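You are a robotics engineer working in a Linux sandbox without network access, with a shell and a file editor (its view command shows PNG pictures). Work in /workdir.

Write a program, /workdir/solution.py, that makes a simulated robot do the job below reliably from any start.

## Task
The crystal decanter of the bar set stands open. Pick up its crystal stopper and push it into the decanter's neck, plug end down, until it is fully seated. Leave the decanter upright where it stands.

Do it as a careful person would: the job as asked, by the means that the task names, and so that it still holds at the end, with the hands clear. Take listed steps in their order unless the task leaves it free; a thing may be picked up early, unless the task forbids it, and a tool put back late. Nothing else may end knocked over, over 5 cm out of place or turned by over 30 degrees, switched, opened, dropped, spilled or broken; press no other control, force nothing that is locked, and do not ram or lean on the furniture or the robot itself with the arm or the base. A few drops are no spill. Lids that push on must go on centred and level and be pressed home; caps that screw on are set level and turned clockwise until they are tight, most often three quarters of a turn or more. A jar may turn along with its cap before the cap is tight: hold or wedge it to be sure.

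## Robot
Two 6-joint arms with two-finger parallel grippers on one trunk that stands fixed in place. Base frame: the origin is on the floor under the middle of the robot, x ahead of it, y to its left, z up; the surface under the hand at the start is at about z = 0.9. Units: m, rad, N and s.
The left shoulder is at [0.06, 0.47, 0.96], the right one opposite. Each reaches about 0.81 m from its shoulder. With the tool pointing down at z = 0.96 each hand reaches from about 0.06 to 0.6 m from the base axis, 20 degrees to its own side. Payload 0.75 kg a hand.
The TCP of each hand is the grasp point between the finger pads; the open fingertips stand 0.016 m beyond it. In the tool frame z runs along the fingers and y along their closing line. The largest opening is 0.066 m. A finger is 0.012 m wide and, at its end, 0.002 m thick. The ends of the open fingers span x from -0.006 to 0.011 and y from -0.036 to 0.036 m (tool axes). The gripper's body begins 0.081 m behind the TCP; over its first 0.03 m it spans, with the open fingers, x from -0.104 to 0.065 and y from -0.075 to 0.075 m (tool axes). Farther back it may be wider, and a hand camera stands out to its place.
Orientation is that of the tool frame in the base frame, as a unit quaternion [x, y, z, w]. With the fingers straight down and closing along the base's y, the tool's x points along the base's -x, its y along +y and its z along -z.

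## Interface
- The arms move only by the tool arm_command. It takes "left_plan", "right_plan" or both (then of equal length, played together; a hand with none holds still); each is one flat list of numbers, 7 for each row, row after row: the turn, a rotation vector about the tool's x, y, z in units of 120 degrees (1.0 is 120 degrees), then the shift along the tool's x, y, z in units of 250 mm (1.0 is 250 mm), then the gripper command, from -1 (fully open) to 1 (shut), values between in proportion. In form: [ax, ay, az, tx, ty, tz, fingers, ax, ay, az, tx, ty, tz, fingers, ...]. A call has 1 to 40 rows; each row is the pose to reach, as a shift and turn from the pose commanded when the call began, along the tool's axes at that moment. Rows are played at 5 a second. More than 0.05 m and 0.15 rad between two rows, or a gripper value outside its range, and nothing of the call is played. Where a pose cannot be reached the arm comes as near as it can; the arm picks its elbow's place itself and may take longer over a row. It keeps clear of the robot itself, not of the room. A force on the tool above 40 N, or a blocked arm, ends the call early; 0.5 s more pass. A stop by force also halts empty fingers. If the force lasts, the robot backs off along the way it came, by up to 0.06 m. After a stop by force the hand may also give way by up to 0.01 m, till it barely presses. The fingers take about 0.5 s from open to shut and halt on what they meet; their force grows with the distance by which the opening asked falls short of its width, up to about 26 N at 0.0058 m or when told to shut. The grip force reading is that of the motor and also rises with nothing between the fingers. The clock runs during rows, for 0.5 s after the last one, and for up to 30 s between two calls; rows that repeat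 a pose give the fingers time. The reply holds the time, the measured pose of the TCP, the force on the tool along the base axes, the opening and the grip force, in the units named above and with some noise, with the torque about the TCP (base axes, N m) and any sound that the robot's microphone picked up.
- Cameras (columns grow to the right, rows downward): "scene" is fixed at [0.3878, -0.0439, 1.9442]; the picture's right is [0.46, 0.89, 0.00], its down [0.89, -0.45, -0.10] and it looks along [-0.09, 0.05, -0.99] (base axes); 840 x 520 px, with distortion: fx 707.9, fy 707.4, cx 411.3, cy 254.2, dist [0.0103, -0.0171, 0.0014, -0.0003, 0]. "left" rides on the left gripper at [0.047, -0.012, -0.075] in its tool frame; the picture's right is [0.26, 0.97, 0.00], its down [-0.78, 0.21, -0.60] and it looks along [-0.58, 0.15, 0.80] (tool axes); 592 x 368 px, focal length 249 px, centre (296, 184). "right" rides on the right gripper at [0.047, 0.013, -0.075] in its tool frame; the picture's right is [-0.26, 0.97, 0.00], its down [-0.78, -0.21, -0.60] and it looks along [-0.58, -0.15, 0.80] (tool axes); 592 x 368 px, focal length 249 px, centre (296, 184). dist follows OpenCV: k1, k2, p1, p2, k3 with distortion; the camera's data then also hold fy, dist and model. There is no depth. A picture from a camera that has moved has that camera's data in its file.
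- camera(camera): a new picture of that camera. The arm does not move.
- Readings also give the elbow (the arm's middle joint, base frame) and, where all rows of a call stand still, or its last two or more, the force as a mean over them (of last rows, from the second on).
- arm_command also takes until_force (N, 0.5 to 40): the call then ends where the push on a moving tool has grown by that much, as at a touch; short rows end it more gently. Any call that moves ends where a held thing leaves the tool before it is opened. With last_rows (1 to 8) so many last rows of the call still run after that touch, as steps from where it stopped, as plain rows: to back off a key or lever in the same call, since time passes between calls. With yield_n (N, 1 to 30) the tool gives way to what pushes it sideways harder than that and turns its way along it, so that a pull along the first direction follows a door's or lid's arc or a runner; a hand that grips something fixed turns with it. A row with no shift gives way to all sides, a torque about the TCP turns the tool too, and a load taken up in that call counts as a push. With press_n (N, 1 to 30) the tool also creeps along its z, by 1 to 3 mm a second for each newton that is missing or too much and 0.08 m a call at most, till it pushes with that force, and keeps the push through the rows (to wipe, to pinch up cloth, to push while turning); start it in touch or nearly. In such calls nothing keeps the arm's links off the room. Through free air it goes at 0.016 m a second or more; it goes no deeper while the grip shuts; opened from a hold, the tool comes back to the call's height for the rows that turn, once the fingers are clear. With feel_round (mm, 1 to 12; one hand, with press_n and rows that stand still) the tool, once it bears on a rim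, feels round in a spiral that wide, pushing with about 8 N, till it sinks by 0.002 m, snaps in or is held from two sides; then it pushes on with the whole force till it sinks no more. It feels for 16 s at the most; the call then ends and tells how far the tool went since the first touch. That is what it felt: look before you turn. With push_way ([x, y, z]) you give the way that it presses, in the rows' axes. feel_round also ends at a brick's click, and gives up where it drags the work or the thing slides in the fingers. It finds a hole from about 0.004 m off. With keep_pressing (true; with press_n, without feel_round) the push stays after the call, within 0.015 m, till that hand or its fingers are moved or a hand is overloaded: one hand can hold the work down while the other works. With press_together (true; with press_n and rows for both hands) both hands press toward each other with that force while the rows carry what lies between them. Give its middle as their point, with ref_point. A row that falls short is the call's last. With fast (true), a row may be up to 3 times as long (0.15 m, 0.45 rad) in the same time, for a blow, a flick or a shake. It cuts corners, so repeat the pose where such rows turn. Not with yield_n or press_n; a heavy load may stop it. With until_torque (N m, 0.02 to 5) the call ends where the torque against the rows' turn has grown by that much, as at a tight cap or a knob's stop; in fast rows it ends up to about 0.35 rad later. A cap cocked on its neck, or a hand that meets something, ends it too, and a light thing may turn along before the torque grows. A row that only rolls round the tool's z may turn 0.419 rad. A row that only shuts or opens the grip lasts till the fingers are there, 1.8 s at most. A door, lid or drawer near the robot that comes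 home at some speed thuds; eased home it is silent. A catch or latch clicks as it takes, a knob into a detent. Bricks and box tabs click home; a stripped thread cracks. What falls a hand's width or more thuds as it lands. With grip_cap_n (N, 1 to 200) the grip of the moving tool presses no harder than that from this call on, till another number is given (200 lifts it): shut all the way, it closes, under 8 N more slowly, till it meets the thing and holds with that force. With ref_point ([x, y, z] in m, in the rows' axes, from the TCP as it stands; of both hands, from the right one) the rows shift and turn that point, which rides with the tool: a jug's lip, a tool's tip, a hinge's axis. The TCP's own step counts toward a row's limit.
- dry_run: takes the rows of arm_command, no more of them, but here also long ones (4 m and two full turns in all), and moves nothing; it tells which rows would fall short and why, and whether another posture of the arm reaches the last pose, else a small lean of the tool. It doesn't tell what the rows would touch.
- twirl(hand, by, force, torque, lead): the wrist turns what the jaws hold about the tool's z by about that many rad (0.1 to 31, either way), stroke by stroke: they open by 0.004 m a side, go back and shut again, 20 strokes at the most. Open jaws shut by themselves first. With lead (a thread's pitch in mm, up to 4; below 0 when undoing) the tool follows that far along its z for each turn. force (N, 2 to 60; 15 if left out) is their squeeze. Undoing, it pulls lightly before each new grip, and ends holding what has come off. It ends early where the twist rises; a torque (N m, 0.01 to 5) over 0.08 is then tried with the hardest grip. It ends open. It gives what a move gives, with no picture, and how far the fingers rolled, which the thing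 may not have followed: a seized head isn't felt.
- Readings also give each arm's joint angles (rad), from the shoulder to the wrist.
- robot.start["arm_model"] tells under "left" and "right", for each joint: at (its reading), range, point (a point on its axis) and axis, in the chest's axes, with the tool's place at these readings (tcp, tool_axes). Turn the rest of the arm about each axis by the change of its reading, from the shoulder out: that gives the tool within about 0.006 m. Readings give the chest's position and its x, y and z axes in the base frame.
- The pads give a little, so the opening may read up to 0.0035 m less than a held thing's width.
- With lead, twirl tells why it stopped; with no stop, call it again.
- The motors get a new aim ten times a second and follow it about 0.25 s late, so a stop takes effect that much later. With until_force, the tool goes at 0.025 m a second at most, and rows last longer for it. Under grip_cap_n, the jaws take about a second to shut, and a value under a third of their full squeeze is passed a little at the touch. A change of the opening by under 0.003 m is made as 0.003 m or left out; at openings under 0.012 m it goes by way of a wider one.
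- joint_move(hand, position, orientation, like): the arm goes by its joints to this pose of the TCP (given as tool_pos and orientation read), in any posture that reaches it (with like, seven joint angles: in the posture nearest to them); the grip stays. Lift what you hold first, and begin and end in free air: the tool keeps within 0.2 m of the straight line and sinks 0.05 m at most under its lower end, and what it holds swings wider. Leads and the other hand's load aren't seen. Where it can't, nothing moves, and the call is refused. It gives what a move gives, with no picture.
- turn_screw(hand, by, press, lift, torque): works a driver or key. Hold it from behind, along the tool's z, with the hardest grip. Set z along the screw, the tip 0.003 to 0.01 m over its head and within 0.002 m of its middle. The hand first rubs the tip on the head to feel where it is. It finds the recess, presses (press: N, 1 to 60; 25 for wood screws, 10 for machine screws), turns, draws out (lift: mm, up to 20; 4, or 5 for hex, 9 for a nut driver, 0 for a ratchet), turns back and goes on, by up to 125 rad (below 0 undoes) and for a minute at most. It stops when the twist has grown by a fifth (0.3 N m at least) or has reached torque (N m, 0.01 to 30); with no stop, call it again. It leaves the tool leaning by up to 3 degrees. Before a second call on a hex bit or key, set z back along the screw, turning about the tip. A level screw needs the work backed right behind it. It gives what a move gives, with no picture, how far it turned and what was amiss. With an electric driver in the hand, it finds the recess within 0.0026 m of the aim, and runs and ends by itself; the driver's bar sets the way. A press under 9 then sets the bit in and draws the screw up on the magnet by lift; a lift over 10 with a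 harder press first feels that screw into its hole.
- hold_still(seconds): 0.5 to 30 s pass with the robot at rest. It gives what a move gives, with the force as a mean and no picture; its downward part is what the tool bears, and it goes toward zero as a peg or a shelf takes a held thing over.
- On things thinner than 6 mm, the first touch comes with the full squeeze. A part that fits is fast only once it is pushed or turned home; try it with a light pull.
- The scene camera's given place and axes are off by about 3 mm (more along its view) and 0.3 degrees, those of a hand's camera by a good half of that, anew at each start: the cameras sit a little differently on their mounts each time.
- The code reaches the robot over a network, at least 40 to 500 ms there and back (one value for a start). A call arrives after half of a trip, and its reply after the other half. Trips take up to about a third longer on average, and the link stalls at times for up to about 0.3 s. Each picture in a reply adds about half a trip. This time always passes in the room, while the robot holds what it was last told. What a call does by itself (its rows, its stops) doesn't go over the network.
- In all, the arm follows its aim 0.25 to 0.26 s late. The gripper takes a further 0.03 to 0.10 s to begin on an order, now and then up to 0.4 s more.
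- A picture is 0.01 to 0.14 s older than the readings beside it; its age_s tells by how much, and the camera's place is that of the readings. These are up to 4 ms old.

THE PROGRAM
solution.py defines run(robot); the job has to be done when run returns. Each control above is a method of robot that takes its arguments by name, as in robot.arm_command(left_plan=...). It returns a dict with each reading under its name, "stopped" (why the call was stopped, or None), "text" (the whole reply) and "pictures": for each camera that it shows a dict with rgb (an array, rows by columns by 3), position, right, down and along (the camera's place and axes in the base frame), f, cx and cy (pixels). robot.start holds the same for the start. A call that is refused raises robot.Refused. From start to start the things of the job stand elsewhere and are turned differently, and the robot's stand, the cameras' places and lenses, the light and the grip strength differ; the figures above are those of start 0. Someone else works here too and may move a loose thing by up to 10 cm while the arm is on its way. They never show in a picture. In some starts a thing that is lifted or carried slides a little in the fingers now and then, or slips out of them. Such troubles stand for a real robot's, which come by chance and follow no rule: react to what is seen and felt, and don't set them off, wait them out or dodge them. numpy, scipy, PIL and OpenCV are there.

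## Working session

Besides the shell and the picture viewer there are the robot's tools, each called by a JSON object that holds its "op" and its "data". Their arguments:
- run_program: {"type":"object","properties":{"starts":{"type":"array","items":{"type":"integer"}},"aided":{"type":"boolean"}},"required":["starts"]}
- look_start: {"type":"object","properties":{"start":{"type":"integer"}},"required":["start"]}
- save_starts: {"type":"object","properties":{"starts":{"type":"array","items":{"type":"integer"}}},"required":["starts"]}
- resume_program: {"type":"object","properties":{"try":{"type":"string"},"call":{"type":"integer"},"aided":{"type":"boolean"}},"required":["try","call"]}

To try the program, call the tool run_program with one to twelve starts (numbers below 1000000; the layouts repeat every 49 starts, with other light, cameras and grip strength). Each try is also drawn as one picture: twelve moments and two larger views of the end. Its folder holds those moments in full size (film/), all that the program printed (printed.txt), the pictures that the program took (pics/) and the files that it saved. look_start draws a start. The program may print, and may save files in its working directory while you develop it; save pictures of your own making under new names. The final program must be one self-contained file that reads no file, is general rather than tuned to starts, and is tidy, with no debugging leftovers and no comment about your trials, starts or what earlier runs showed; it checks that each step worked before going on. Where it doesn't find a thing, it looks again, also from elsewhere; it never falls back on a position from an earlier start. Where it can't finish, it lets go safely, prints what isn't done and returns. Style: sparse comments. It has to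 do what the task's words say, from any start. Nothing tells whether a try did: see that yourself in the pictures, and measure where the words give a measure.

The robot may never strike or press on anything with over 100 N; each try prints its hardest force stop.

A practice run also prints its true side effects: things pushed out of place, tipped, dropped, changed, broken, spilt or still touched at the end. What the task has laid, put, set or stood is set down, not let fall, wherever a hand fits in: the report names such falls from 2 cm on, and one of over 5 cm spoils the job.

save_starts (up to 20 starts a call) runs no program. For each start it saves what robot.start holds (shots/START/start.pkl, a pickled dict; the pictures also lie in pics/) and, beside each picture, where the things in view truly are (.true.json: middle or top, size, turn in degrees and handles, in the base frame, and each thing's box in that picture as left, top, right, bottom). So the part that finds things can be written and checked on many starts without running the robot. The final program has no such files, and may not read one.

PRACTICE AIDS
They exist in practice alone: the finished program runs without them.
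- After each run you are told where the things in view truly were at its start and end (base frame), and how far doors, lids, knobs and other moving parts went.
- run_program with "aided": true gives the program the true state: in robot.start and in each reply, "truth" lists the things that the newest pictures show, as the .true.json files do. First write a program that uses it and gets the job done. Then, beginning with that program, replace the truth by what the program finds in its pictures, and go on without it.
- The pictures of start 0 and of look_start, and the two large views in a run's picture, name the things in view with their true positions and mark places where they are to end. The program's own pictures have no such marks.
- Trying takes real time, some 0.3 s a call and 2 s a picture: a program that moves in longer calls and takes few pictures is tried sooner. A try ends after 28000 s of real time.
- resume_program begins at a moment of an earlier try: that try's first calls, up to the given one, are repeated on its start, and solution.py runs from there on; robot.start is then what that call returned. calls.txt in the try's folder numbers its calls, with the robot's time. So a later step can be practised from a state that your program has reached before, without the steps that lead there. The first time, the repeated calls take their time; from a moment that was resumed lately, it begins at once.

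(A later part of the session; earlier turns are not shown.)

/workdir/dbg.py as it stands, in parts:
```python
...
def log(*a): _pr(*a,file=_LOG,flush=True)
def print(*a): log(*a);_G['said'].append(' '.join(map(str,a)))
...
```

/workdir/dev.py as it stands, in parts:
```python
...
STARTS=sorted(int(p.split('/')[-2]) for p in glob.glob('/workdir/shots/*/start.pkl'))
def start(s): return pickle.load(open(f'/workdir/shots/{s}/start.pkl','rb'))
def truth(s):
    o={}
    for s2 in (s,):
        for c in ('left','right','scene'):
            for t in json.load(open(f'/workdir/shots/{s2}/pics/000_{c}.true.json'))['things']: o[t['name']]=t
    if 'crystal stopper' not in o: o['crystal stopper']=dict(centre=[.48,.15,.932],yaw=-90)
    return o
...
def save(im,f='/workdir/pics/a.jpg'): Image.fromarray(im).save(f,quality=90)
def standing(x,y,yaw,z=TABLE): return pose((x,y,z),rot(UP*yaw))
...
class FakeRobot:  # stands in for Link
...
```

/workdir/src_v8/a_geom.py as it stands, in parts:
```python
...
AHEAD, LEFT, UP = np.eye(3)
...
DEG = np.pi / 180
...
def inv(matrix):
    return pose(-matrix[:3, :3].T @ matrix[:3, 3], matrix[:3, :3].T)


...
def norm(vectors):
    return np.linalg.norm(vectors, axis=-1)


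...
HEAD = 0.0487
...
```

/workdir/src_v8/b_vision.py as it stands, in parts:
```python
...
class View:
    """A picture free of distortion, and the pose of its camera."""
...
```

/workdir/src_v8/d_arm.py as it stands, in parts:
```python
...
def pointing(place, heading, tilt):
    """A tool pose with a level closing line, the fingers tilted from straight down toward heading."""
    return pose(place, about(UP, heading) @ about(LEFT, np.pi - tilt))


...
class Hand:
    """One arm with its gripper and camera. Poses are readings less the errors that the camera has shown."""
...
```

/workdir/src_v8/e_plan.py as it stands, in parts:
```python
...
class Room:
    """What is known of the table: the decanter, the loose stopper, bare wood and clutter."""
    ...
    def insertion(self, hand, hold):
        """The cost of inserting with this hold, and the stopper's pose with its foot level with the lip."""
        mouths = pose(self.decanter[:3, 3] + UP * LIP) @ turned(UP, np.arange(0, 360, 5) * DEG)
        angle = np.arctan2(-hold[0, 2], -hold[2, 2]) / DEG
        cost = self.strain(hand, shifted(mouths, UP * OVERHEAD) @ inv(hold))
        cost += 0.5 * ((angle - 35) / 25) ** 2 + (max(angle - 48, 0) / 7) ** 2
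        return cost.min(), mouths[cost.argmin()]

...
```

```bash
cd /workdir && grep -h "passed its limit" runs/04[2-7]*/log.txt | cut -c1-130; diff src_v7/d_arm.py src/d_arm.py | head -30; python - <<'EOF'
import re,glob,numpy as np
R=[]
for f in glob.glob('runs/04[2-7]*/log.txt'):
    for l in open(f):
        m=re.match(r'\s+call \d+ t \S+ \[.*?\] \[(.*?)\] \S+ elbow (\S+) (\S+)',l)
        if m and 'press' not in m[3] and 'set_down' not in m[3]: R.append((float(m[2]),np.linalg.norm(eval(m[1]))))
R=np.array(R)
for a in np.arange(.3,1.3,.05):
    s=R[(R[:,0]>=a)&(R[:,0]<a+.05),1]
    if len(s): print('%.2f'%a,len(s),np.round(np.percentile(s,[50,90,100])))
EOF
```

```text
    call 29 t 69.7 [0.4611, -0.0315, 1.1429] [-19.6, 22.7, -17.9] 0.0604 elbow 0.593 follow<line<settle stopped in row 4 (left han
Trouble: the left arm did not get there (stopped in row 4 (left hand): the force on the tool passed its limit at 40 N (the reading
    call 32 t 75.4 [0.4576, -0.0271, 1.1516] [8.6, -11.9, 9.9] 0.0604 elbow 0.501 follow<line<rise stopped in row 6 (left hand): t
Trouble: the left arm did not get there (stopped in row 6 (left hand): the force on the tool passed its limit at 40 N (the reading
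    call 38 t 85.5 [0.4393, 0.0044, 1.1954] [-18.6, 22.6, -22.2] 0.0604 elbow 0.515 follow<move<travel stopped in row 6 (left hand
Trouble: the left arm did not get there (stopped in row 6 (left hand): the force on the tool passed its limit at 40 N (the reading
    call 41 t 90.1 [0.4482, 0.0108, 1.1666] [-21.1, 23.3, -20.7] 0.0604 elbow 0.621 follow<move<travel stopped in row 7 (left hand
Trouble: the left arm did not get there (stopped in row 7 (left hand): the force on the tool passed its limit at 40 N (the reading
    call 28 t 69.6 [0.3166, -0.1292, 1.1558] [-10.9, 28.6, -18.1] 0.0605 elbow 0.637 follow<line<settle stopped in row 4 (left han
Trouble: the left arm did not get there (stopped in row 4 (left hand): the force on the tool passed its limit at 40 N (the reading
    call 32 t 76.7 [0.3128, -0.1256, 1.1698] [-12.4, 29.5, -19.3] 0.0605 elbow 0.517 follow<line<rise stopped in row 3 (left hand)
Trouble: the left arm did not get there (stopped in row 3 (left hand): the force on the tool passed its limit at 40 N (the reading
    call 43 t 97.0 [0.3146, -0.1269, 1.1612] [-11.3, 29.1, -18.6] 0.0605 elbow 0.621 follow<line<settle stopped in row 4 (left han
Trouble: the left arm did not get there (stopped in row 4 (left hand): the force on the tool passed its limit at 40 N (the reading
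    call 38 t 78.4 [0.3758, -0.0397, 1.1236] [-2.2, 1.5, -6.1] 0.0606 elbow 1.4 follow<move<travel stopped in row 11 (left hand): 
Trouble: the left arm did not get there (stopped in row 11 (left hand): the force on the tool passed its limit at 40 N (the readin
    call 75 t 145.5 [0.4353, 0.0038, 1.1078] [5.2, 9.9, 8.5] 0.0604 elbow 1.141 follow<move<travel stopped in row 11 (right hand):
Trouble: the right arm did not get there (stopped in row 11 (right hand): the force on the tool passed its limit at 40 N (the read
77c77
<         """The least margin, in rad, that these angles leave to the joints' stops and to the singular postures."""
---
>         """The least margin, in rad, to the joints' stops and the singular postures, where friction reads as force."""
79c79
<         return np.minimum(stops, np.minimum(0.6 * (q[..., 2] - 0.42), q[..., 4] - 0.2))
---
>         return np.minimum(stops, np.minimum(2 * (q[..., 2] - 0.75), q[..., 4] - 0.2))
0.35 1 [17. 17. 17.]
0.40 7 [21. 33. 36.]
0.45 12 [23. 38. 39.]
0.50 5 [37. 38. 38.]
0.55 6 [34. 38. 39.]
0.60 7 [36. 38. 39.]
0.65 7 [29. 34. 35.]
0.70 4 [30. 34. 34.]
0.75 20 [31. 34. 39.]
0.80 16 [30. 35. 38.]
0.85 20 [28. 32. 33.]
0.90 49 [26. 31. 35.]
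0.95 46 [26. 31. 32.]
1.00 62 [27. 29. 31.]
1.05 50 [24. 27. 30.]
1.10 56 [24. 27. 29.]
1.15 40 [21. 24. 25.]
1.20 40 [19. 23. 24.]
1.25 35 [21. 23. 25.]
```

```bash
cd /workdir && cat src/c_search.py && cat t26.py | head -40
```

```text
def border_maps(view):
    """Evidence of a border at each pixel, for sixteen outward directions."""
    height, width = view.clear.shape
    maps = np.zeros((16, height, width), np.float32)
    for k in range(16):
        way = np.array([np.cos(k * np.pi / 8), np.sin(k * np.pi / 8)])
        layers = [cv2.warpAffine(view.tones, np.c_[np.eye(2), -way * offset], (width, height),
                                 borderMode=cv2.BORDER_REPLICATE) for offset in (-1, 1, 3, 5)]
        maps[k] = cv2.dilate(border_evidence(*layers), np.ones((3, 3))) * view.clear
    return maps


def glassiness(shape, view, place):
    """From 0 to 1: the inside of the silhouette is full of fine edges and greyer than the table."""
    rim = view.project(outline(shape, view, place)[0])
    inside = np.vstack([rim.mean(0) + (rim - rim.mean(0)) * share for share in (0.3, 0.5, 0.7, 0.85)])
    inside = inside[view.shows(inside)][None]
    if inside.shape[1] < 20:
        return 0.0
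    busy = sample(view.busy, inside).mean()
    greyer = view.wood_tone[1] - np.median(sample(view.tones, inside)[..., 1])
    return float(np.clip((busy - 0.12) / 0.25, 0, 1) * np.clip(greyer / 0.22, 0, 1))


def openness(shape, view, place):
    """The share of plain wood in the ground round the shape."""
    ring = view.project(np.vstack([circle(0, 75), circle(0, 95)]) + place[:3, 3])
    ring = ring[view.without(shape, place).shows(ring)][None]
    return float(sample(view.wood * (blur(view.busy, 2) < 0.1), ring).mean()) if ring.size else 0.0


def search(shape, view, rests, centre=WORK_CENTRE, reach=WORK_REACH, keep=8):
    """Slide the shape, in each of its resting poses, over a part of the table; the best fits come first."""
    maps, found = view.borders, []
    height, width = view.clear.shape
    cell = 0.04
    steps = np.array(list(itertools.product((np.arange(16) - 7.5) * cell / 16, repeat=2)), np.float32)
    for x, y in itertools.product(*(mid + np.arange(cell / 2 - half, half, cell) for mid, half in zip(centre, reach))):
        middle = middle_of(shape, shifted(rests[0], (x, y, 0)))
        depth = apply(inv(view.pose), middle)[2]
        pixels = view.project(middle + np.c_[2 * steps, np.zeros(len(steps))])
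        if depth < 0.08 or (sample(view.busy, pixels[None])[0] * view.shows(pixels)).mean() < 0.04:
            continue
        best = (-1, None)
        for rest in rests:
            place = shifted(rest, (x, y, 0))
            points, normals = outline(shape, view, place, step=max(2, 0.004 * view.focal[0] / depth))
            pixels = view.project(points)
            slopes = np.array([view.project(points + way * MM) - pixels for way in np.eye(3)[:2]]) / MM
            moved = (pixels.ravel() + 0.5).astype(np.float32) + steps @ slopes.reshape(2, -1).astype(np.float32)
            moved = moved.astype(np.int32)
            layer = np.rint(np.arctan2(normals[:, 1], normals[:, 0]) * 8 / np.pi).astype(np.int32) % 16
            scores = maps.take((layer * height + moved[:, 1::2].clip(0, height - 1)) * width
                               + moved[:, ::2].clip(0, width - 1)).mean(1)
            if scores.max() > best[0]:
                best = scores.max(), shifted(place, (*steps[scores.argmax()], 0))
        found.append((best[1], best[0] * glassiness(shape, view, best[1])))
    fits = [fit_shape(shape, [view], place, freedoms(2, 2, yaw=3)) for place, _ in ranked(found)[:keep]]
    return ranked((place, score * glassiness(shape, view, place)) for place, score in fits)


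def ranked(fits):
    return sorted(fits, key=lambda item: -item[1])


def identify(shape, views, families, spot):
    """The pose near a spot that the views bear out best, of those that the first view suggests."""
    def judged(place, freedom, weight=1.0):
        place, score = fit_shape(shape, views, place, freedom)
        if shape is DECANTER:
            weight = min(1.0, max(openness(shape, view, place) for view in views) / 0.7)
        return place, weight * score * glassiness(shape, views[0], place)

    fits = ranked(judged(place, freedoms(2, 2, yaw=2)) for rests in families
                  for place, _ in search(shape, views[0], rests, spot[:2], (0.04, 0.04), keep=3)[:2])
    if fits and fits[0][1] < 0.33 and shape is STOPPER:
        fits += [judged(place, freedoms(5, 5, 5, 8, 8, 8), 0.85) for place, _ in fits[:6]]
    return ranked(fits + [(None, 0.0)])[0]


def newcomers(view, before):
    """Points over the table where something with fine edges has turned up since an earlier view of a fixed camera."""
    change = (norm(blur(view.tones - before.tones, 1)) > 0.2) * cv2.dilate(view.busy, np.ones((5, 5)))
    change, spots = blur(change, 10), []
    peaks = np.argwhere((change == cv2.dilate(change, np.ones((41, 41)))) & (change > 0.2))
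    for row, column in sorted(peaks, key=lambda peak: -change[tuple(peak)]):
        ray = view.pose[:3, :3] @ np.r_[((column, row) - view.centre) / view.focal, 1]
        spots.append(view.pose[:3, 3] + ray * (TABLE + 0.03 - view.pose[2, 3]) / ray[2])
    return [spot for spot in spots if (np.abs(spot[:2] - WORK_CENTRE) < WORK_REACH).all()]


def uncovered(shape, place, view, before):
    """How much more of the shape's silhouette is plain wood now than in an earlier view of a fixed camera."""
    inside = view.cover(np.ones_like(view.clear), shape, place) == 0
    now, then = ((np.abs(blur(each.tones, 1)[..., 1] - before.wood_tone[1]) < 0.6) & (blur(each.busy, 2) < 0.1)
                 for each in (view, before))
    return (now & ~then)[inside].sum() / max(inside.sum(), 1)


def grain(view, ground, sigma):
    """The wood's grain as the view shows it on a grid of table points, and where it shows wood at all."""
    pixels = view.project(ground)
    rays = ground - view.pose[:3, 3]
    usable = (rays @ view.pose[:3, 2] > 0.03) & (-rays[..., 2] > 0.22 * norm(rays))
    mask = usable * (sample(view.wood, pixels, cv2.BORDER_CONSTANT) > 0.9).astype(np.float32)
    grey = sample(view.tones[..., 0].copy(), pixels) * mask
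    fine, coarse = (blur(grey, s) / (blur(mask, s) + 1e-4) for s in (sigma, 6 * sigma))
    return ((fine - coarse) * mask)[::2, ::2].copy(), mask[::2, ::2]


def grain_matches(view, reference, cell, reach, half=12):
    """Pairs of table points, as the view and the reference place them, and how sharp each pair is along x and y."""
    spot = view.pose[:2, 3] + 0.15 * view.pose[:2, 2]
    axis = np.arange(-0.3, 0.3, cell / 2)
    ground = np.dstack([*np.meshgrid(spot[0] + axis, spot[1] + axis, indexing="ij"), np.full((len(axis),) * 2, TABLE)])
    (own, own_mask), (other, other_mask) = grain(view, ground, 1.6), grain(reference, ground, 1.6)
    ground, margin, rows = ground[::2, ::2], half + reach, []
    covered = np.minimum(*(cv2.blur(mask, (2 * half + 1,) * 2) for mask in (own_mask, other_mask)))
    for i, j in itertools.product(range(margin, len(ground) - margin, int(0.016 / cell)), repeat=2):
        if covered[i, j] < 0.7:
            continue
        likeness = cv2.matchTemplate(other[i - margin:i + margin + 1, j - margin:j + margin + 1],
                                     own[i - half:i + half + 1, j - half:j + half + 1], cv2.TM_CCOEFF_NORMED)
        a, b = np.unravel_index(likeness.argmax(), likeness.shape)
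        if likeness[a, b] < 0.5 or min(a, b) == 0 or max(a, b) == 2 * reach:
            continue
        before, after = likeness[[a - 1, a], [b, b - 1]], likeness[[a + 1, a], [b, b + 1]]
        bend = 2 * likeness[a, b] - before - after + 1e-6
        shift = (np.array([a, b]) - reach + (after - before) / (2 * bend)) * cell
        rows.append([*ground[i, j], *(ground[i, j, :2] + shift), *np.minimum(1, np.sqrt(bend / 0.15))])
    return np.array(rows).reshape(-1, 7)


def register(view, reference, freedom):
    """Match the table's grain with the reference view, moving the view by the rows of freedom (one sigma each).

    Gives the amounts of these motions and their covariance, or None if too little of the grain agrees.
    """
    first, amounts = view.pose, np.zeros(len(freedom))
    eye = first[:3, 3]

    def misses(amounts, rays, pairs, scale):
        moved = twist(amounts @ freedom, eye) @ first
        turned = rays @ moved[:3, :3].T
        hits = moved[:2, 3] + turned[:, :2] * (TABLE - moved[2, 3]) / np.minimum(turned[:, 2:], -MM)
        miss = ((hits - pairs[:, 3:5]) * pairs[:, 5:]).ravel() / MM
        return np.r_[np.sign(miss) * scale * np.sqrt(np.log1p((miss / scale) ** 2)), amounts]

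    levels = [(1.5 * MM, 8, (2, 0.7)), (1.5 * MM, 3, (0.5,))]
    if norm(freedom[:, 3:].ravel()) > 1.2 * DEG:
        levels.insert(0, (2.5 * MM, 20, (10, 4, 1.5)))
    for cell, reach, scales in levels:
        pairs = grain_matches(view, reference, cell, reach)
        rays = apply(inv(view.pose), pairs[:, :3])
        for scale in scales:
            result = least_squares(misses, amounts, args=(rays, pairs, scale))
            amounts = result.x
        view.pose = twist(amounts @ freedom, eye) @ first
    view.pose = first
    agreeing = (norm(result.fun[:2 * len(pairs)].reshape(-1, 2)) < 0.55).sum()
    if agreeing < max(25, 0.55 * len(pairs)) or norm(amounts) > 6:
        return None
    return amounts, np.linalg.inv(result.jac.T @ result.jac)
from dev import *
import sys
rng=np.random.default_rng(1)
def chain(room,hands):
    t0=time.time();P=Plan(room,hands);t1=time.time()-t0
    S=room.stopper;o='%.1fs'%t1
    for k in range(6):
        G=P.grasp(S)
        if G is None:
            t0=time.time()
            try: h,a,b=P.shove()
            except Trouble: o+=' !!';break
            w=(b-a)[:3,3];w/=norm(w);c=np.degrees(np.arctan2(w[1],w[0]))
            o+=' NUDGE %s c%.1f tilt %.0f %.1fs'%(h.name[0],c,180-lean_of(a)/DEG,time.time()-t0)
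            S=room.stopper=shifted(S,w*.06);o+=' d%.0f'%(1000*norm((middle_of(STOPPER,S)-room.decanter[:3,3])[:2]));continue
        h,g=G
        h.held=inv(g);tool=S@g
        o+=' | %s tilt %.0f ease %.2f'%(h.name[0],180-lean_of(tool)/DEG,h.arm.ease(h.joints(tool)))
        S=P.stand(h)
        if S is None:
            c,m=room.insertion(h,h.held);o+=' => tilt %.0f cost %.1f elbow %.2f'%(180-lean_of(m@g)/DEG,c,h.joints(shifted(m,UP*.012)@g)[2]);break
        o+=' -> (%.2f %.2f L%.0f) tilt %.0f'%(*S[:2,3],lean_of(S)/DEG,180-lean_of(S@g)/DEG)
        if lean_of(S)>80*DEG:
            m=middle_of(STOPPER,S);yaw=np.arctan2(S[1,2],S[0,2]);S=pose(m*(1,1,0))@turned(UP,yaw)@resting(rng.choice([90,66.3]),360)[0]
            o+='L%.0f'%(lean_of(S)/DEG)
        room.stopper=S;h.held=None;P=Plan(room,hands)
    h=None
    for h in hands: h.held=None
    return o
if sys.argv[1]=='old':
    for _f in sorted(glob.glob('/workdir/src_v7/[a-y]_*.py')): exec(compile(open(_f).read(),_f,'exec'))
for s in sorted({s%49:s for s in STARTS[::-1]}.values()):
    r=FakeRobot(s);T=truth(s);v=View(r.start['pictures']['scene'])
    if s in(25,74): T['crystal stopper']['centre']=[.53,.15]
    room=Room();t=T['crystal decanter'];room.decanter=standing(*t['centre'][:2],t['yaw']*DEG);room.stopper=standing(*T['crystal stopper']['centre'][:2],0)
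    room.chart(v)
    print(s,chain(room,[Hand(r,n) for n in ('left','right')])[4:],flush=True)
```

```bash
cd /workdir && cat > t37.py <<'EOF'
from dev import *
for s in sorted({s%49:s for s in STARTS[::-1]}.values()):
    r=FakeRobot(s);T=truth(s);v=View(r.start['pictures']['scene'])
    room=Room();t=T['crystal decanter'];room.decanter=standing(*t['centre'][:2],t['yaw']*DEG)
    o='%3d %.2f %5.2f'%(s,*t['centre'][:2])
    for n in ('left','right'):
        h=Hand(r,n);o+=' |'
        for a in range(35,70,5):
            hold=inv(pointing(UP*HEAD,0,a*DEG));c,m=room.insertion(h,hold)
            o+=' %4.1f'%c if c<99 else '    -'
    print(o)
EOF
python t37.py
```

```text
  0 0.43 -0.12 |    -    -    -    -    -    -    - |  0.1  0.1  0.2  0.4  1.4  3.5  6.7
  1 0.37 -0.06 |    -    -    -  0.6  1.4  3.5  6.7 |  0.1  0.1  0.2  0.4  1.4  3.5  6.7
  2 0.48 -0.14 |    -    -    -    -    -    -    - |  0.2  0.1  0.2  0.4  1.4  3.5  6.7
  3 0.50  0.04 |    -    -    -  0.7  1.4  3.6  6.7 |    -    -    -    -    -    -  7.4
  4 0.32 -0.06 |    -    -  0.4  0.4  1.4  3.5  6.7 |  0.1  0.1  0.2  0.4  1.4  3.5  6.7
  5 0.30 -0.06 |    -  1.6  0.2  0.4  1.4  3.5  6.7 |  0.1  0.1  0.2  0.4  1.4  3.5  6.7
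  6 0.33 -0.02 |    -  0.2  0.2  0.4  1.4  3.5  6.7 |  0.1  0.1  0.2  0.4  1.4  3.5  6.7
  7 0.41 -0.09 |    -    -    -    -    -  3.9  6.8 |  0.1  0.1  0.2  0.4  1.4  3.5  6.7
  8 0.47  0.05 |    -    -  0.3  0.4  1.4  3.5  6.7 |    -    -    -    -    -  4.1  6.8
  9 0.40  0.01 |    -  0.4  0.2  0.4  1.4  3.5  6.7 |    -    -  0.3  0.4  1.4  3.5  6.7
 10 0.38 -0.08 |    -    -    -    -  1.6  3.6  6.7 |  0.1  0.1  0.2  0.4  1.4  3.5  6.7
 11 0.45 -0.09 |    -    -    -    -    -    -  7.6 |  0.3  0.1  0.2  0.4  1.4  3.5  6.7
 12 0.42 -0.06 |    -    -    -    -  2.2  3.6  6.7 |  0.4  0.1  0.2  0.4  1.4  3.5  6.7
 13 0.46 -0.02 |    -    -    -    -  1.5  3.6  6.7 |    -    -  2.2  0.4  1.4  3.5  6.7
 14 0.38 -0.06 |    -    -    -  0.8  1.4  3.6  6.7 |  0.1  0.1  0.2  0.4  1.4  3.5  6.7
 15 0.34 -0.03 |    -  1.1  0.2  0.4  1.4  3.5  6.7 |  0.1  0.1  0.2  0.4  1.4  3.5  6.7
 16 0.46 -0.14 |    -    -    -    -    -    -    - |  0.1  0.1  0.2  0.4  1.4  3.5  6.7
 17 0.32  0.03 |  0.1  0.1  0.2  0.4  1.4  3.5  6.7 |    -  0.2  0.2  0.4  1.4  3.5  6.7
 18 0.39 -0.03 |    -    -  0.8  0.4  1.4  3.5  6.7 |  0.6  0.1  0.2  0.4  1.4  3.5  6.7
 19 0.38 -0.09 |    -    -    -    -  9.2  3.6  6.8 |  0.1  0.1  0.2  0.4  1.4  3.5  6.7
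 20 0.31 -0.05 |    -  2.0  0.2  0.4  1.4  3.5  6.7 |  0.1  0.1  0.2  0.4  1.4  3.5  6.7
 21 0.45 -0.10 |    -    -    -    -    -    -    - |  0.1  0.1  0.2  0.4  1.4  3.5  6.7
 22 0.37 -0.12 |    -    -    -    -    -    -  6.9 |  0.1  0.1  0.2  0.4  1.4  3.5  6.7
 23 0.47 -0.02 |    -    -    -    -  2.2  3.6  6.7 |    -    -    -  0.5  1.4  3.5  6.7
 24 0.45 -0.08 |    -    -    -    -    -    -  7.1 |  0.3  0.1  0.2  0.4  1.4  3.5  6.7
 25 0.49 -0.06 |    -    -    -    -    -    -    - |    -    -  0.4  0.4  1.4  3.5  6.7
 26 0.40 -0.01 |    -    -  0.3  0.4  1.4  3.5  6.7 |    -  0.9  0.2  0.4  1.4  3.5  6.7
 27 0.42 -0.14 |    -    -    -    -    -    -    - |  0.1  0.1  0.2  0.4  1.4  3.5  6.7
 28 0.46 -0.03 |    -    -    -    -  1.8  3.6  6.7 |    -    -  0.4  0.4  1.4  3.5  6.7
 29 0.44  0.05 |    -  0.2  0.2  0.4  1.4  3.5  6.7 |    -    -    -    -  2.6  3.6  6.7
 30 0.44 -0.09 |    -    -    -    -    -    -  7.8 |  0.2  0.1  0.2  0.4  1.4  3.5  6.7
 31 0.50 -0.18 |    -    -    -    -    -    -    - |  0.1  0.1  0.2  0.4  1.4  3.5  6.7
 32 0.46 -0.20 |    -    -    -    -    -    -    - |  0.1  0.1  0.2  0.4  1.4  3.5  6.7
 33 0.35 -0.16 |    -    -    -    -    -    -    - |  0.1  0.1  0.2  0.4  1.4  3.5  6.7
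 34 0.38 -0.11 |    -    -    -    -    -  4.4  6.8 |  0.1  0.1  0.2  0.4  1.4  3.5  6.7
 35 0.37 -0.16 |    -    -    -    -    -    -    - |  0.1  0.1  0.2  0.4  1.4  3.5  6.7
 36 0.32 -0.13 |    -    -    -    -    -  3.7  6.8 |  0.1  0.1  0.2  0.4  1.4  3.5  6.7
 37 0.42 -0.00 |    -    -  0.5  0.4  1.4  3.5  6.7 |    -    -  0.4  0.4  1.4  3.5  6.7
 38 0.51 -0.08 |    -    -    -    -    -    -    - |    -    -  0.8  0.4  1.4  3.5  6.7
 39 0.35  0.05 |  0.1  0.1  0.2  0.4  1.4  3.5  6.7 |    -    -  0.6  0.4  1.4  3.5  6.7
 40 0.36 -0.14 |    -    -    -    -    -    -  7.3 |  0.1  0.1  0.2  0.4  1.4  3.5  6.7
 41 0.46 -0.02 |    -    -    -    -  1.7  3.6  6.7 |    -    -  2.5  0.4  1.4  3.5  6.7
 42 0.41 -0.14 |    -    -    -    -    -    -    - |  0.1  0.1  0.2  0.4  1.4  3.5  6.7
 43 0.43 -0.09 |    -    -    -    -    -    -  6.9 |  0.2  0.1  0.2  0.4  1.4  3.5  6.7
 44 0.42 -0.11 |    -    -    -    -    -    -    - |  0.1  0.1  0.2  0.4  1.4  3.5  6.7
 45 0.35 -0.20 |    -    -    -    -    -    -    - |  0.1  0.1  0.2  0.4  1.4  3.5  6.7
 46 0.29 -0.07 |    -    -  0.3  0.4  1.4  3.5  6.7 |  0.1  0.1  0.2  0.4  1.4  3.5  6.7
 47 0.38 -0.11 |    -    -    -    -    -  5.4  6.8 |  0.1  0.1  0.2  0.4  1.4  3.5  6.7
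 48 0.45  0.02 |    -    -  0.4  0.4  1.4  3.5  6.7 |    -    -    -  5.2  1.5  3.6  6.7
```

```bash
cd /workdir && ls runs/047_start41/pics | head -40 | tr '\n' ' '; grep -n "on_decanter 0" -A1 runs/047_start41/log.txt | head -3; grep -h "on_decanter: none\|on_decanter 0" runs/04[3-7]*/log.txt | cut -c1-60 | sort | uniq -c | sort -k2 | head -70
```

```text
000_left.json 000_left.png 000_right.json 000_right.png 000_scene.json 000_scene.png 002_scene.json 002_scene.png 005_right.json 005_right.png 009_left.json 009_left.png 012_scene.json 012_scene.png 013_left.json 013_left.png 017_left.json 017_left.png 019_left.json 019_left.png 025_left.json 025_left.png 026_scene.json 026_scene.png 029_scene.json 029_scene.png 030_left.json 030_left.png 032_left.json 032_left.png 037_left.json 037_left.png 048_left.json 048_left.png 062_scene.json 062_scene.png 065_right.json 065_right.png 067_right.json 067_right.png 80:  on_decanter 0.32 gl 1.00 depth 28.6 lean 0.8 [ 466.1  -30.8 1060.4    0.6    0.6   55.2]
81-   tile 16 pic 18
--
      1   on_decanter 0.26 gl 1.00 depth 22.2 lean 0.7 [ 468.7  -17.
      1   on_decanter 0.27 gl 1.00 depth 21.7 lean 0.5 [ 368.3  -70.
      1   on_decanter 0.28 gl 1.00 depth 21.5 lean 0.7 [ 369.1  -72.
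      1   on_decanter 0.30 gl 1.00 depth 28.0 lean 1.2 [ 466.4  -30.
      1   on_decanter 0.31 gl 1.00 depth 21.7 lean 0.9 [ 345.7   49.
      1   on_decanter 0.31 gl 1.00 depth 21.9 lean 1.1 [ 476.4  -20.
      1   on_decanter 0.31 gl 1.00 depth 28.1 lean 1.1 [ 465.6  -30.
      1   on_decanter 0.31 gl 1.00 depth 28.3 lean 0.9 [ 466.4  -31.
      1   on_decanter 0.31 gl 1.00 depth 29.1 lean 1.2 [ 476.2  -19.
      1   on_decanter 0.32 gl 1.00 depth 21.2 lean 0.3 [ 475.5  -18.
      1   on_decanter 0.32 gl 1.00 depth 27.1 lean 0.8 [ 466.1  -30.
      1   on_decanter 0.32 gl 1.00 depth 27.6 lean 1.2 [ 465.2  -29.
      1   on_decanter 0.32 gl 1.00 depth 28.3 lean 0.7 [ 466.3  -30.
      1   on_decanter 0.32 gl 1.00 depth 28.5 lean 0.8 [ 466.9  -31.
      1   on_decanter 0.32 gl 1.00 depth 28.5 lean 1.0 [ 466.4  -30.
      1   on_decanter 0.32 gl 1.00 depth 28.6 lean 0.8 [ 466.1  -30.
      1   on_decanter 0.32 gl 1.00 depth 28.8 lean 0.9 [ 465.5  -30.
      1   on_decanter 0.32 gl 1.00 depth 29.1 lean 1.0 [ 465.4  -29.
      1   on_decanter 0.32 gl 1.00 depth 29.2 lean 0.8 [ 465.8  -30.
      1   on_decanter 0.33 gl 1.00 depth 21.2 lean 0.4 [ 468.4   43.
      1   on_decanter 0.33 gl 1.00 depth 27.7 lean 0.8 [ 465.9  -30.
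      1   on_decanter 0.34 gl 1.00 depth 21.2 lean 0.5 [ 311.6 -125.
      1   on_decanter 0.35 gl 1.00 depth 20.3 lean 1.7 [ 422.9  -58.
      1   on_decanter 0.36 gl 1.00 depth 21.6 lean 0.5 [ 322.6  -21.
      1   on_decanter 0.36 gl 1.00 depth 22.8 lean 0.2 [ 499.    35.
      1   on_decanter 0.37 gl 1.00 depth 28.2 lean 0.4 [ 500.2   35.
      1   on_decanter 0.38 gl 1.00 depth 19.6 lean 0.9 [ 422.   -61.
      1   on_decanter 0.38 gl 1.00 depth 21.2 lean 0.8 [ 475.8  -18.
      1   on_decanter 0.39 gl 1.00 depth 20.4 lean 0.1 [ 376.9  -91.
      1   on_decanter 0.39 gl 1.00 depth 20.8 lean 0.4 [ 462.3   -9.
      1   on_decanter 0.39 gl 1.00 depth 23.4 lean 0.3 [ 432.6 -120.
      1   on_decanter 0.40 gl 1.00 depth 20.5 lean 0.6 [ 450.5  -31.
      1   on_decanter 0.40 gl 1.00 depth 20.5 lean 0.9 [ 460.2  -23.
      1   on_decanter 0.41 gl 1.00 depth 19.7 lean 0.3 [ 367.1  -69.
      1   on_decanter 0.41 gl 1.00 depth 22.6 lean 0.7 [ 439.5  -90.
      1   on_decanter 0.43 gl 1.00 depth 21.3 lean 0.3 [ 351.5   48.
      1   on_decanter: none 0.00
      1   on_decanter: none 0.01
      1   on_decanter: none 0.12
      1   on_decanter: none 0.15
      2   on_decanter: none 0.18
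      1   on_decanter: none 0.19
      1   on_decanter: none 0.21
      1   on_decanter: none 0.24
      1   on_decanter: none 0.25
```

```bash
cd /workdir && cat tiles.py; cat src/b_vision.py
```

```text
import sys,numpy as np
from PIL import Image
T=[]
for a in sys.argv[1:]:
    if 'start' in a: im=np.array(Image.open(f'/workdir/runs/{a}/fits.jpg'));continue
    i=int(a);T.append(im[i//4*276:i//4*276+276,i%4*444:i%4*444+444])
c=min(3,len(T));T+=[T[0]*0]*(-len(T)%c)
Image.fromarray(np.vstack([np.hstack(T[i:i+c]) for i in range(0,len(T),c)])).save('/workdir/pics/a.jpg',quality=88)


# ---------------------------------------------------------------- vision

Hull = namedtuple("Hull", "starts ends lengths outward offsets")


def sample(image, pixels, outside=cv2.BORDER_REPLICATE):
    pixels = pixels.astype(np.float32)
    return cv2.remap(image, pixels[..., 0], pixels[..., 1], cv2.INTER_LINEAR, borderMode=outside)


def blur(image, sigma):
    return cv2.GaussianBlur(image, (0, 0), sigma)


class View:
    """A picture free of distortion, and the pose of its camera."""

    def __init__(self, picture):
        self.rgb = np.ascontiguousarray(picture["rgb"])
        self.focal = np.array([picture["f"], picture.get("fy", picture["f"])])
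        self.centre = np.array([picture["cx"], picture["cy"]]) - 0.5
        if np.any(picture.get("dist", 0)):
            lens = np.diag([*self.focal, 1.0])
            lens[:2, 2] = self.centre
            maps = cv2.initUndistortRectifyMap(lens, np.asarray(picture["dist"], float), None, lens,
                                               self.rgb.shape[1::-1], cv2.CV_32FC1)
            self.rgb = cv2.remap(self.rgb, *maps, cv2.INTER_CUBIC, borderMode=cv2.BORDER_REPLICATE)
        axes = np.column_stack([picture["right"], picture["down"], picture["along"]])
        self.pose, self.placed = pose(picture["position"], Rotation.from_matrix(axes).as_matrix()), False
        self.clear = np.zeros(self.rgb.shape[:2], np.float32)
        self.clear[3:-3, 3:-3] = 1

    def project(self, points):
        local = (np.asarray(points) - self.pose[:3, 3]) @ self.pose[:3, :3]
        return local[..., :2] / np.maximum(local[..., 2:], MM) * self.focal + self.centre

    def shows(self, pixels):
        return sample(self.clear, np.atleast_2d(pixels)[None], cv2.BORDER_CONSTANT)[0] > 0.5

    def cover(self, mask, shape, place):
        """Blank the shape's silhouette, with a small margin, in a mask of this view."""
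        for part in shape:
            hull = cv2.convexHull(self.project(apply(place, part)).clip(-5000, 5000).astype(np.int32))
            cv2.fillConvexPoly(mask, hull, 0)
            cv2.polylines(mask, [hull], True, 0, 7)
        return mask

    def without(self, shape, place):
        view = copy.copy(self)
        view.clear = self.cover(self.clear.copy(), shape, place)
        return view

    @cached_property
    def tones(self):
        """Brightness and two colour contrasts, on a log scale."""
        red, green, blue = cv2.split(np.log(self.rgb.astype(np.float32) + 12))
        return blur(cv2.merge([(red + green + blue) / 3, 2.5 * (red - blue), 2.5 * green - 1.25 * (red + blue)]), 0.6)

    @cached_property
    def borders(self):
        return border_maps(self)

    @cached_property
    def busy(self):
        grey = self.tones[..., 0]
        return (cv2.morphologyEx(grey, cv2.MORPH_GRADIENT, np.ones((3, 3))) > 0.2).astype(np.float32)

    @cached_property
    def wood_tone(self):
        """The table's usual tones under this camera's colour cast."""
        pixels = self.project(MID_TABLE)
        tones = sample(self.tones, pixels[None])[0]
        brown = self.shows(pixels) & (tones[:, 1] > 0.3)
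        return np.median(tones[brown] if brown.any() else tones, axis=0)

    @cached_property
    def wood(self):
        shade, warmth, tint = cv2.split(blur(self.tones, 1) - self.wood_tone)
        alike = (shade > -1.2) & (shade < 0.8) & (warmth > -1.15) & (np.abs(tint) < 0.35)
        return cv2.erode(alike * self.clear, np.ones((5, 5)))


def contrast(first, second):
    step = np.sqrt(np.square(first - second).sum(-1))
    return step / (step + 0.35)


def border_evidence(inner, outer, farther, farthest):
    """High at an edge that has calm ground outside it."""
    return contrast(inner, outer) - 0.5 * contrast(outer, farther) - 0.2 * contrast(farther, farthest)


def outline(shape, view, place, step=2.0):
    """Points along the silhouette, in the world, and their outward normals in the picture."""
    hulls = []
    for part in shape:
        corners = apply(place, part)
        pixels = view.project(corners)
        order = cv2.convexHull(pixels.astype(np.float32), returnPoints=False)[:, 0]
        after = np.roll(order, -1)
        sides = pixels[after] - pixels[order]
        lengths = norm(sides) + 1e-9
        outward = sides[:, ::-1] * [1, -1] / lengths[:, None]
        hulls.append(Hull(corners[order], corners[after], lengths, outward, (pixels[order] * outward).sum(1)))
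    points, normals = [], []
    for own in hulls:
        starts, ends, lengths, outward, _ = own
        run = np.r_[0, np.cumsum(lengths)]
        marks = np.arange(step / 2, run[-1], max(step, run[-1] / 600))
        side = np.searchsorted(run, marks) - 1
        along = starts[side] + (ends - starts)[side] * ((marks - run[side]) / lengths[side])[:, None]
        beside = view.project(along) + 0.7 * outward[side]
        free = np.ones(len(marks), bool)
        for other in hulls:
            if other is not own:
                free &= (beside @ other.outward.T - other.offsets).max(1) > 0
        points.append(along[free])
        normals.append(outward[side][free])
    return np.vstack(points), np.vstack(normals)


class Edges:
    """The evidence across an outline in some views, and how each degree of freedom moves that outline."""
    STEP = 0.5

    def __init__(self, trace, views, place, freedom, centre, reach):
        self.offsets = np.arange(-reach, reach + self.STEP, self.STEP)
        line = np.arange(-reach - 1, reach + 5 + self.STEP, self.STEP)
        profiles, slopes, self.total = [], [], 0
        for view in views:
            points, normals = trace(view, place)
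            self.total += len(points)
            pixels = view.project(points)
            seen = view.shows(pixels)
            if seen.sum() < 3:
                continue
            points, normals, pixels = points[seen], normals[seen], pixels[seen]
            tones = sample(view.tones, pixels[:, None] + normals[:, None] * line[:, None])
            count = len(self.offsets)
            profiles.append(border_evidence(*(tones[:, k:k + count] for k in (0, 4, 8, 12))))
            moved = points + 0.01 * (freedom[:, None, :3] + np.cross(freedom[:, None, 3:], points - centre))
            slopes.append(100 * ((view.project(moved) - pixels) * normals).sum(-1).T)
        self.profiles = np.vstack(profiles or [np.zeros((1, len(self.offsets)), np.float32)])
        self.slopes = np.vstack(slopes or [np.zeros((1, len(freedom)))])

    def scores(self, steps, slack=0):
        profiles = cv2.dilate(self.profiles, np.ones((1, 2 * slack + 1)))
        index = np.rint((steps @ self.slopes.T - self.offsets[0]) / self.STEP).astype(int)
        return profiles[np.arange(len(profiles)), index.clip(0, len(self.offsets) - 1)].mean(-1)

    def climb(self, step, spent, widths):
        """Mean shift to the nearest peak, against a prior of which spent is used up already."""
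        weights = np.maximum(self.profiles, 0) ** 2
        for width in widths:
            near = weights * np.exp(-0.5 * ((self.offsets - (self.slopes @ step)[:, None]) / width) ** 2)
            mass = near.sum(1) + 1e-9
            trust = mass / (mass + 0.1 * width) / width ** 2 * 0.15
            system = self.slopes.T * trust
            step = np.linalg.solve(system @ self.slopes + np.eye(len(step)),
                                   system @ (near @ self.offsets / mass) - spent)
        return step


def fit(trace, views, place, freedom, centre):
    """Move place by the rows of freedom (twists about centre, one sigma each) till the outline meets the edges."""
    freedom = np.asarray(freedom, float)
    spent = np.zeros(len(freedom))
    draws = np.random.default_rng(0).normal(size=(3000, len(freedom)))
    widest = np.percentile(norm(Edges(trace, views, place, freedom, centre, 1).slopes), 80)
    for spread in (1, 0.3, 0):
        reach = int(np.clip(3 * widest * spread, 6, 70))
        edges = Edges(trace, views, twist(spent @ freedom, centre) @ place, freedom, centre, reach)
        steps = np.zeros((1, len(freedom)))
        if spread:
            tries = draws * spread
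            merit = edges.scores(tries, slack=max(1, reach // 8)) - 0.004 * np.square(tries + spent).sum(1)
            steps = np.vstack([steps, tries[np.argsort(-merit)[:6]]])
        widths = np.geomspace(max(1.5, reach / 10), 0.8, 14)
        steps = np.array([edges.climb(step, spent, widths) for step in steps])
        merit = edges.scores(steps) - 0.002 * np.square(steps + spent).sum(1)
        spent = spent + steps[merit.argmax()]
    score = edges.scores(steps)[merit.argmax()] * min(1, len(edges.profiles) / np.clip(edges.total / 2, 1, 80))
    return twist(spent @ freedom, centre) @ place, float(score)


def freedoms(x=0, y=0, z=0, roll=0, pitch=0, yaw=0, axes=np.eye(3)):
    """Independent spreads in millimetres and degrees, along and about the given axes."""
    spreads = np.array([x * MM, y * MM, z * MM, roll * DEG, pitch * DEG, yaw * DEG])
    return (np.diag(spreads) @ np.kron(np.eye(2), axes.T))[spreads > 0]


def middle_of(shape, place):
    return apply(place, UP * (HEAD if shape is STOPPER else 0.55 * LIP))


def fit_shape(shape, views, place, freedom):
    return fit(lambda view, at: outline(shape, view, at), views, place, freedom, middle_of(shape, place))


def finger_edges(view, tool):
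    points, normals = [], []
    for side in (1, -1):
        chain = apply(tool, FINGER * [1, side, 1])
        for start, end, count in zip(chain, chain[1:], (30, 16, 30)):
            points.append(start + (end - start) * np.linspace(0.1, 0.9, count)[:, None])
            run = view.project(end) - view.project(start)
            normals.append(np.tile(side * run[::-1] * [-1, 1] / norm(run), (count, 1)))
    return np.vstack(points), np.vstack(normals)
```

```bash
cd /workdir && python tiles.py 047_start41 15 16 17 && python - <<'EOF'
from PIL import Image
a=Image.open('/workdir/pics/a.jpg');s0=Image.open('/workdir/runs/047_start41/pics/002_scene.png').convert('RGB');s1=Image.open('/workdir/runs/047_start41/pics/062_scene.png').convert('RGB')
W=Image.new('RGB',(1332,276+412));W.paste(a,(0,0));W.paste(s0.resize((666,412)),(0,276));W.paste(s1.resize((666,412)),(666,276));W.save('/workdir/pics/a.jpg',quality=88)
EOF
```

```text
(no output)
```

View /workdir/pics/a.jpg

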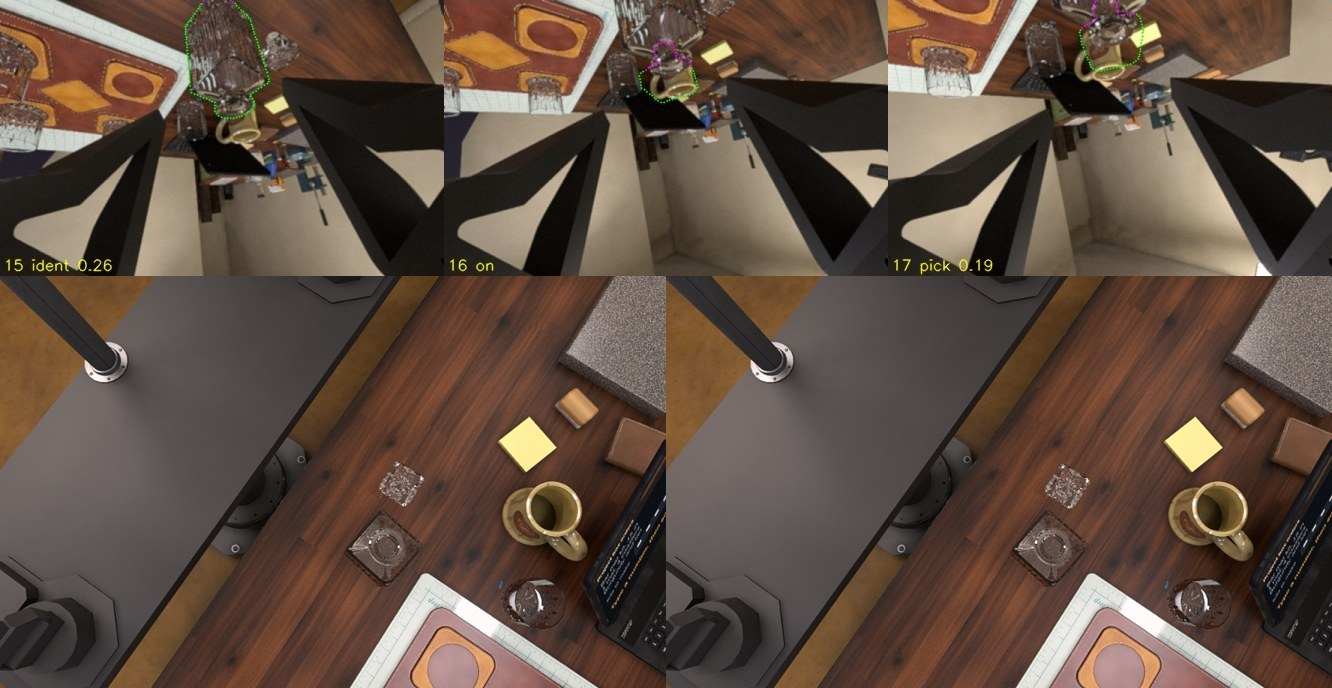

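```bash
cd /workdir && cat dev.py | head -40; cat runs/047_start41/pics/062_scene.json | head -c 600; ls runs/047_start41/ runs/047_start41/pics | grep -c true; ls -d runs/* | wc -l; grep -l "== on_decanter" runs/*/log.txt | wc -l
```

```text
import glob,pickle,json,time
from PIL import Image
for _f in sorted(glob.glob('/workdir/src/[a-y]_*.py')): exec(compile(open(_f).read(),_f,'exec'))
np.set_printoptions(precision=2,suppress=True,linewidth=200)
STARTS=sorted(int(p.split('/')[-2]) for p in glob.glob('/workdir/shots/*/start.pkl'))
def start(s): return pickle.load(open(f'/workdir/shots/{s}/start.pkl','rb'))
def truth(s):
    o={}
    for s2 in (s,):
        for c in ('left','right','scene'):
            for t in json.load(open(f'/workdir/shots/{s2}/pics/000_{c}.true.json'))['things']: o[t['name']]=t
    if 'crystal stopper' not in o: o['crystal stopper']=dict(centre=[.48,.15,.932],yaw=-90)
    return o
def loadpic(f):
    p=json.load(open(f[:-4]+'.json'));p['rgb']=np.array(Image.open(f).convert('RGB'));return p
def draw(v,pts,box=None,S=3,size=130,gamma=.75):
    uv=v.project(pts);m=(uv.min(0)+uv.max(0))/2 if box is None else box
    M=np.array([[S,0,S*(size/2-m[0])],[0,S,S*(size/2-m[1])]])
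    im=cv2.warpAffine(((v.rgb/255)**gamma*255).astype(np.uint8),M,(int(size*S),int(size*S)),flags=cv2.INTER_CUBIC)
    for p,ok in zip(uv@M[:,:2].T+M[:,2],v.shows(uv)): cv2.circle(im,(int(round(p[0])),int(round(p[1]))),1,(0,255,0) if ok else (255,0,255),-1)
    return im
def tile(ims,cols):
    ims=list(ims)
    while len(ims)%cols: ims.append(np.zeros_like(ims[0]))
    return np.vstack([np.hstack(ims[i:i+cols]) for i in range(0,len(ims),cols)])
def label(im,t):
    cv2.putText(im,t,(3,14),0,.45,(255,255,0),1,cv2.LINE_AA);return im
def save(im,f='/workdir/pics/a.jpg'): Image.fromarray(im).save(f,quality=90)
def standing(x,y,yaw,z=TABLE): return pose((x,y,z),rot(UP*yaw))
def yaw_of(m): return np.arctan2(m[1,0]-m[0,1],m[0,0]+m[1,1])
class FakeRobot:  # stands in for Link
    def __init__(s,n): s.start=start(n)
{"position": [0.4162, -0.1211, 1.9267], "right": [0.8305, 0.557, 0.0], "down": [0.5477, -0.8165, -0.1826], "along": [-0.1017, 0.1517, -0.9832], "f": 707.9, "cx": 411.3, "cy": 254.2, "fy": 707.4, "dist": [0.0103, -0.0171, 0.0014, -0.0003, 0], "model": "radial", "age_s": 0.028}0
206
138
```

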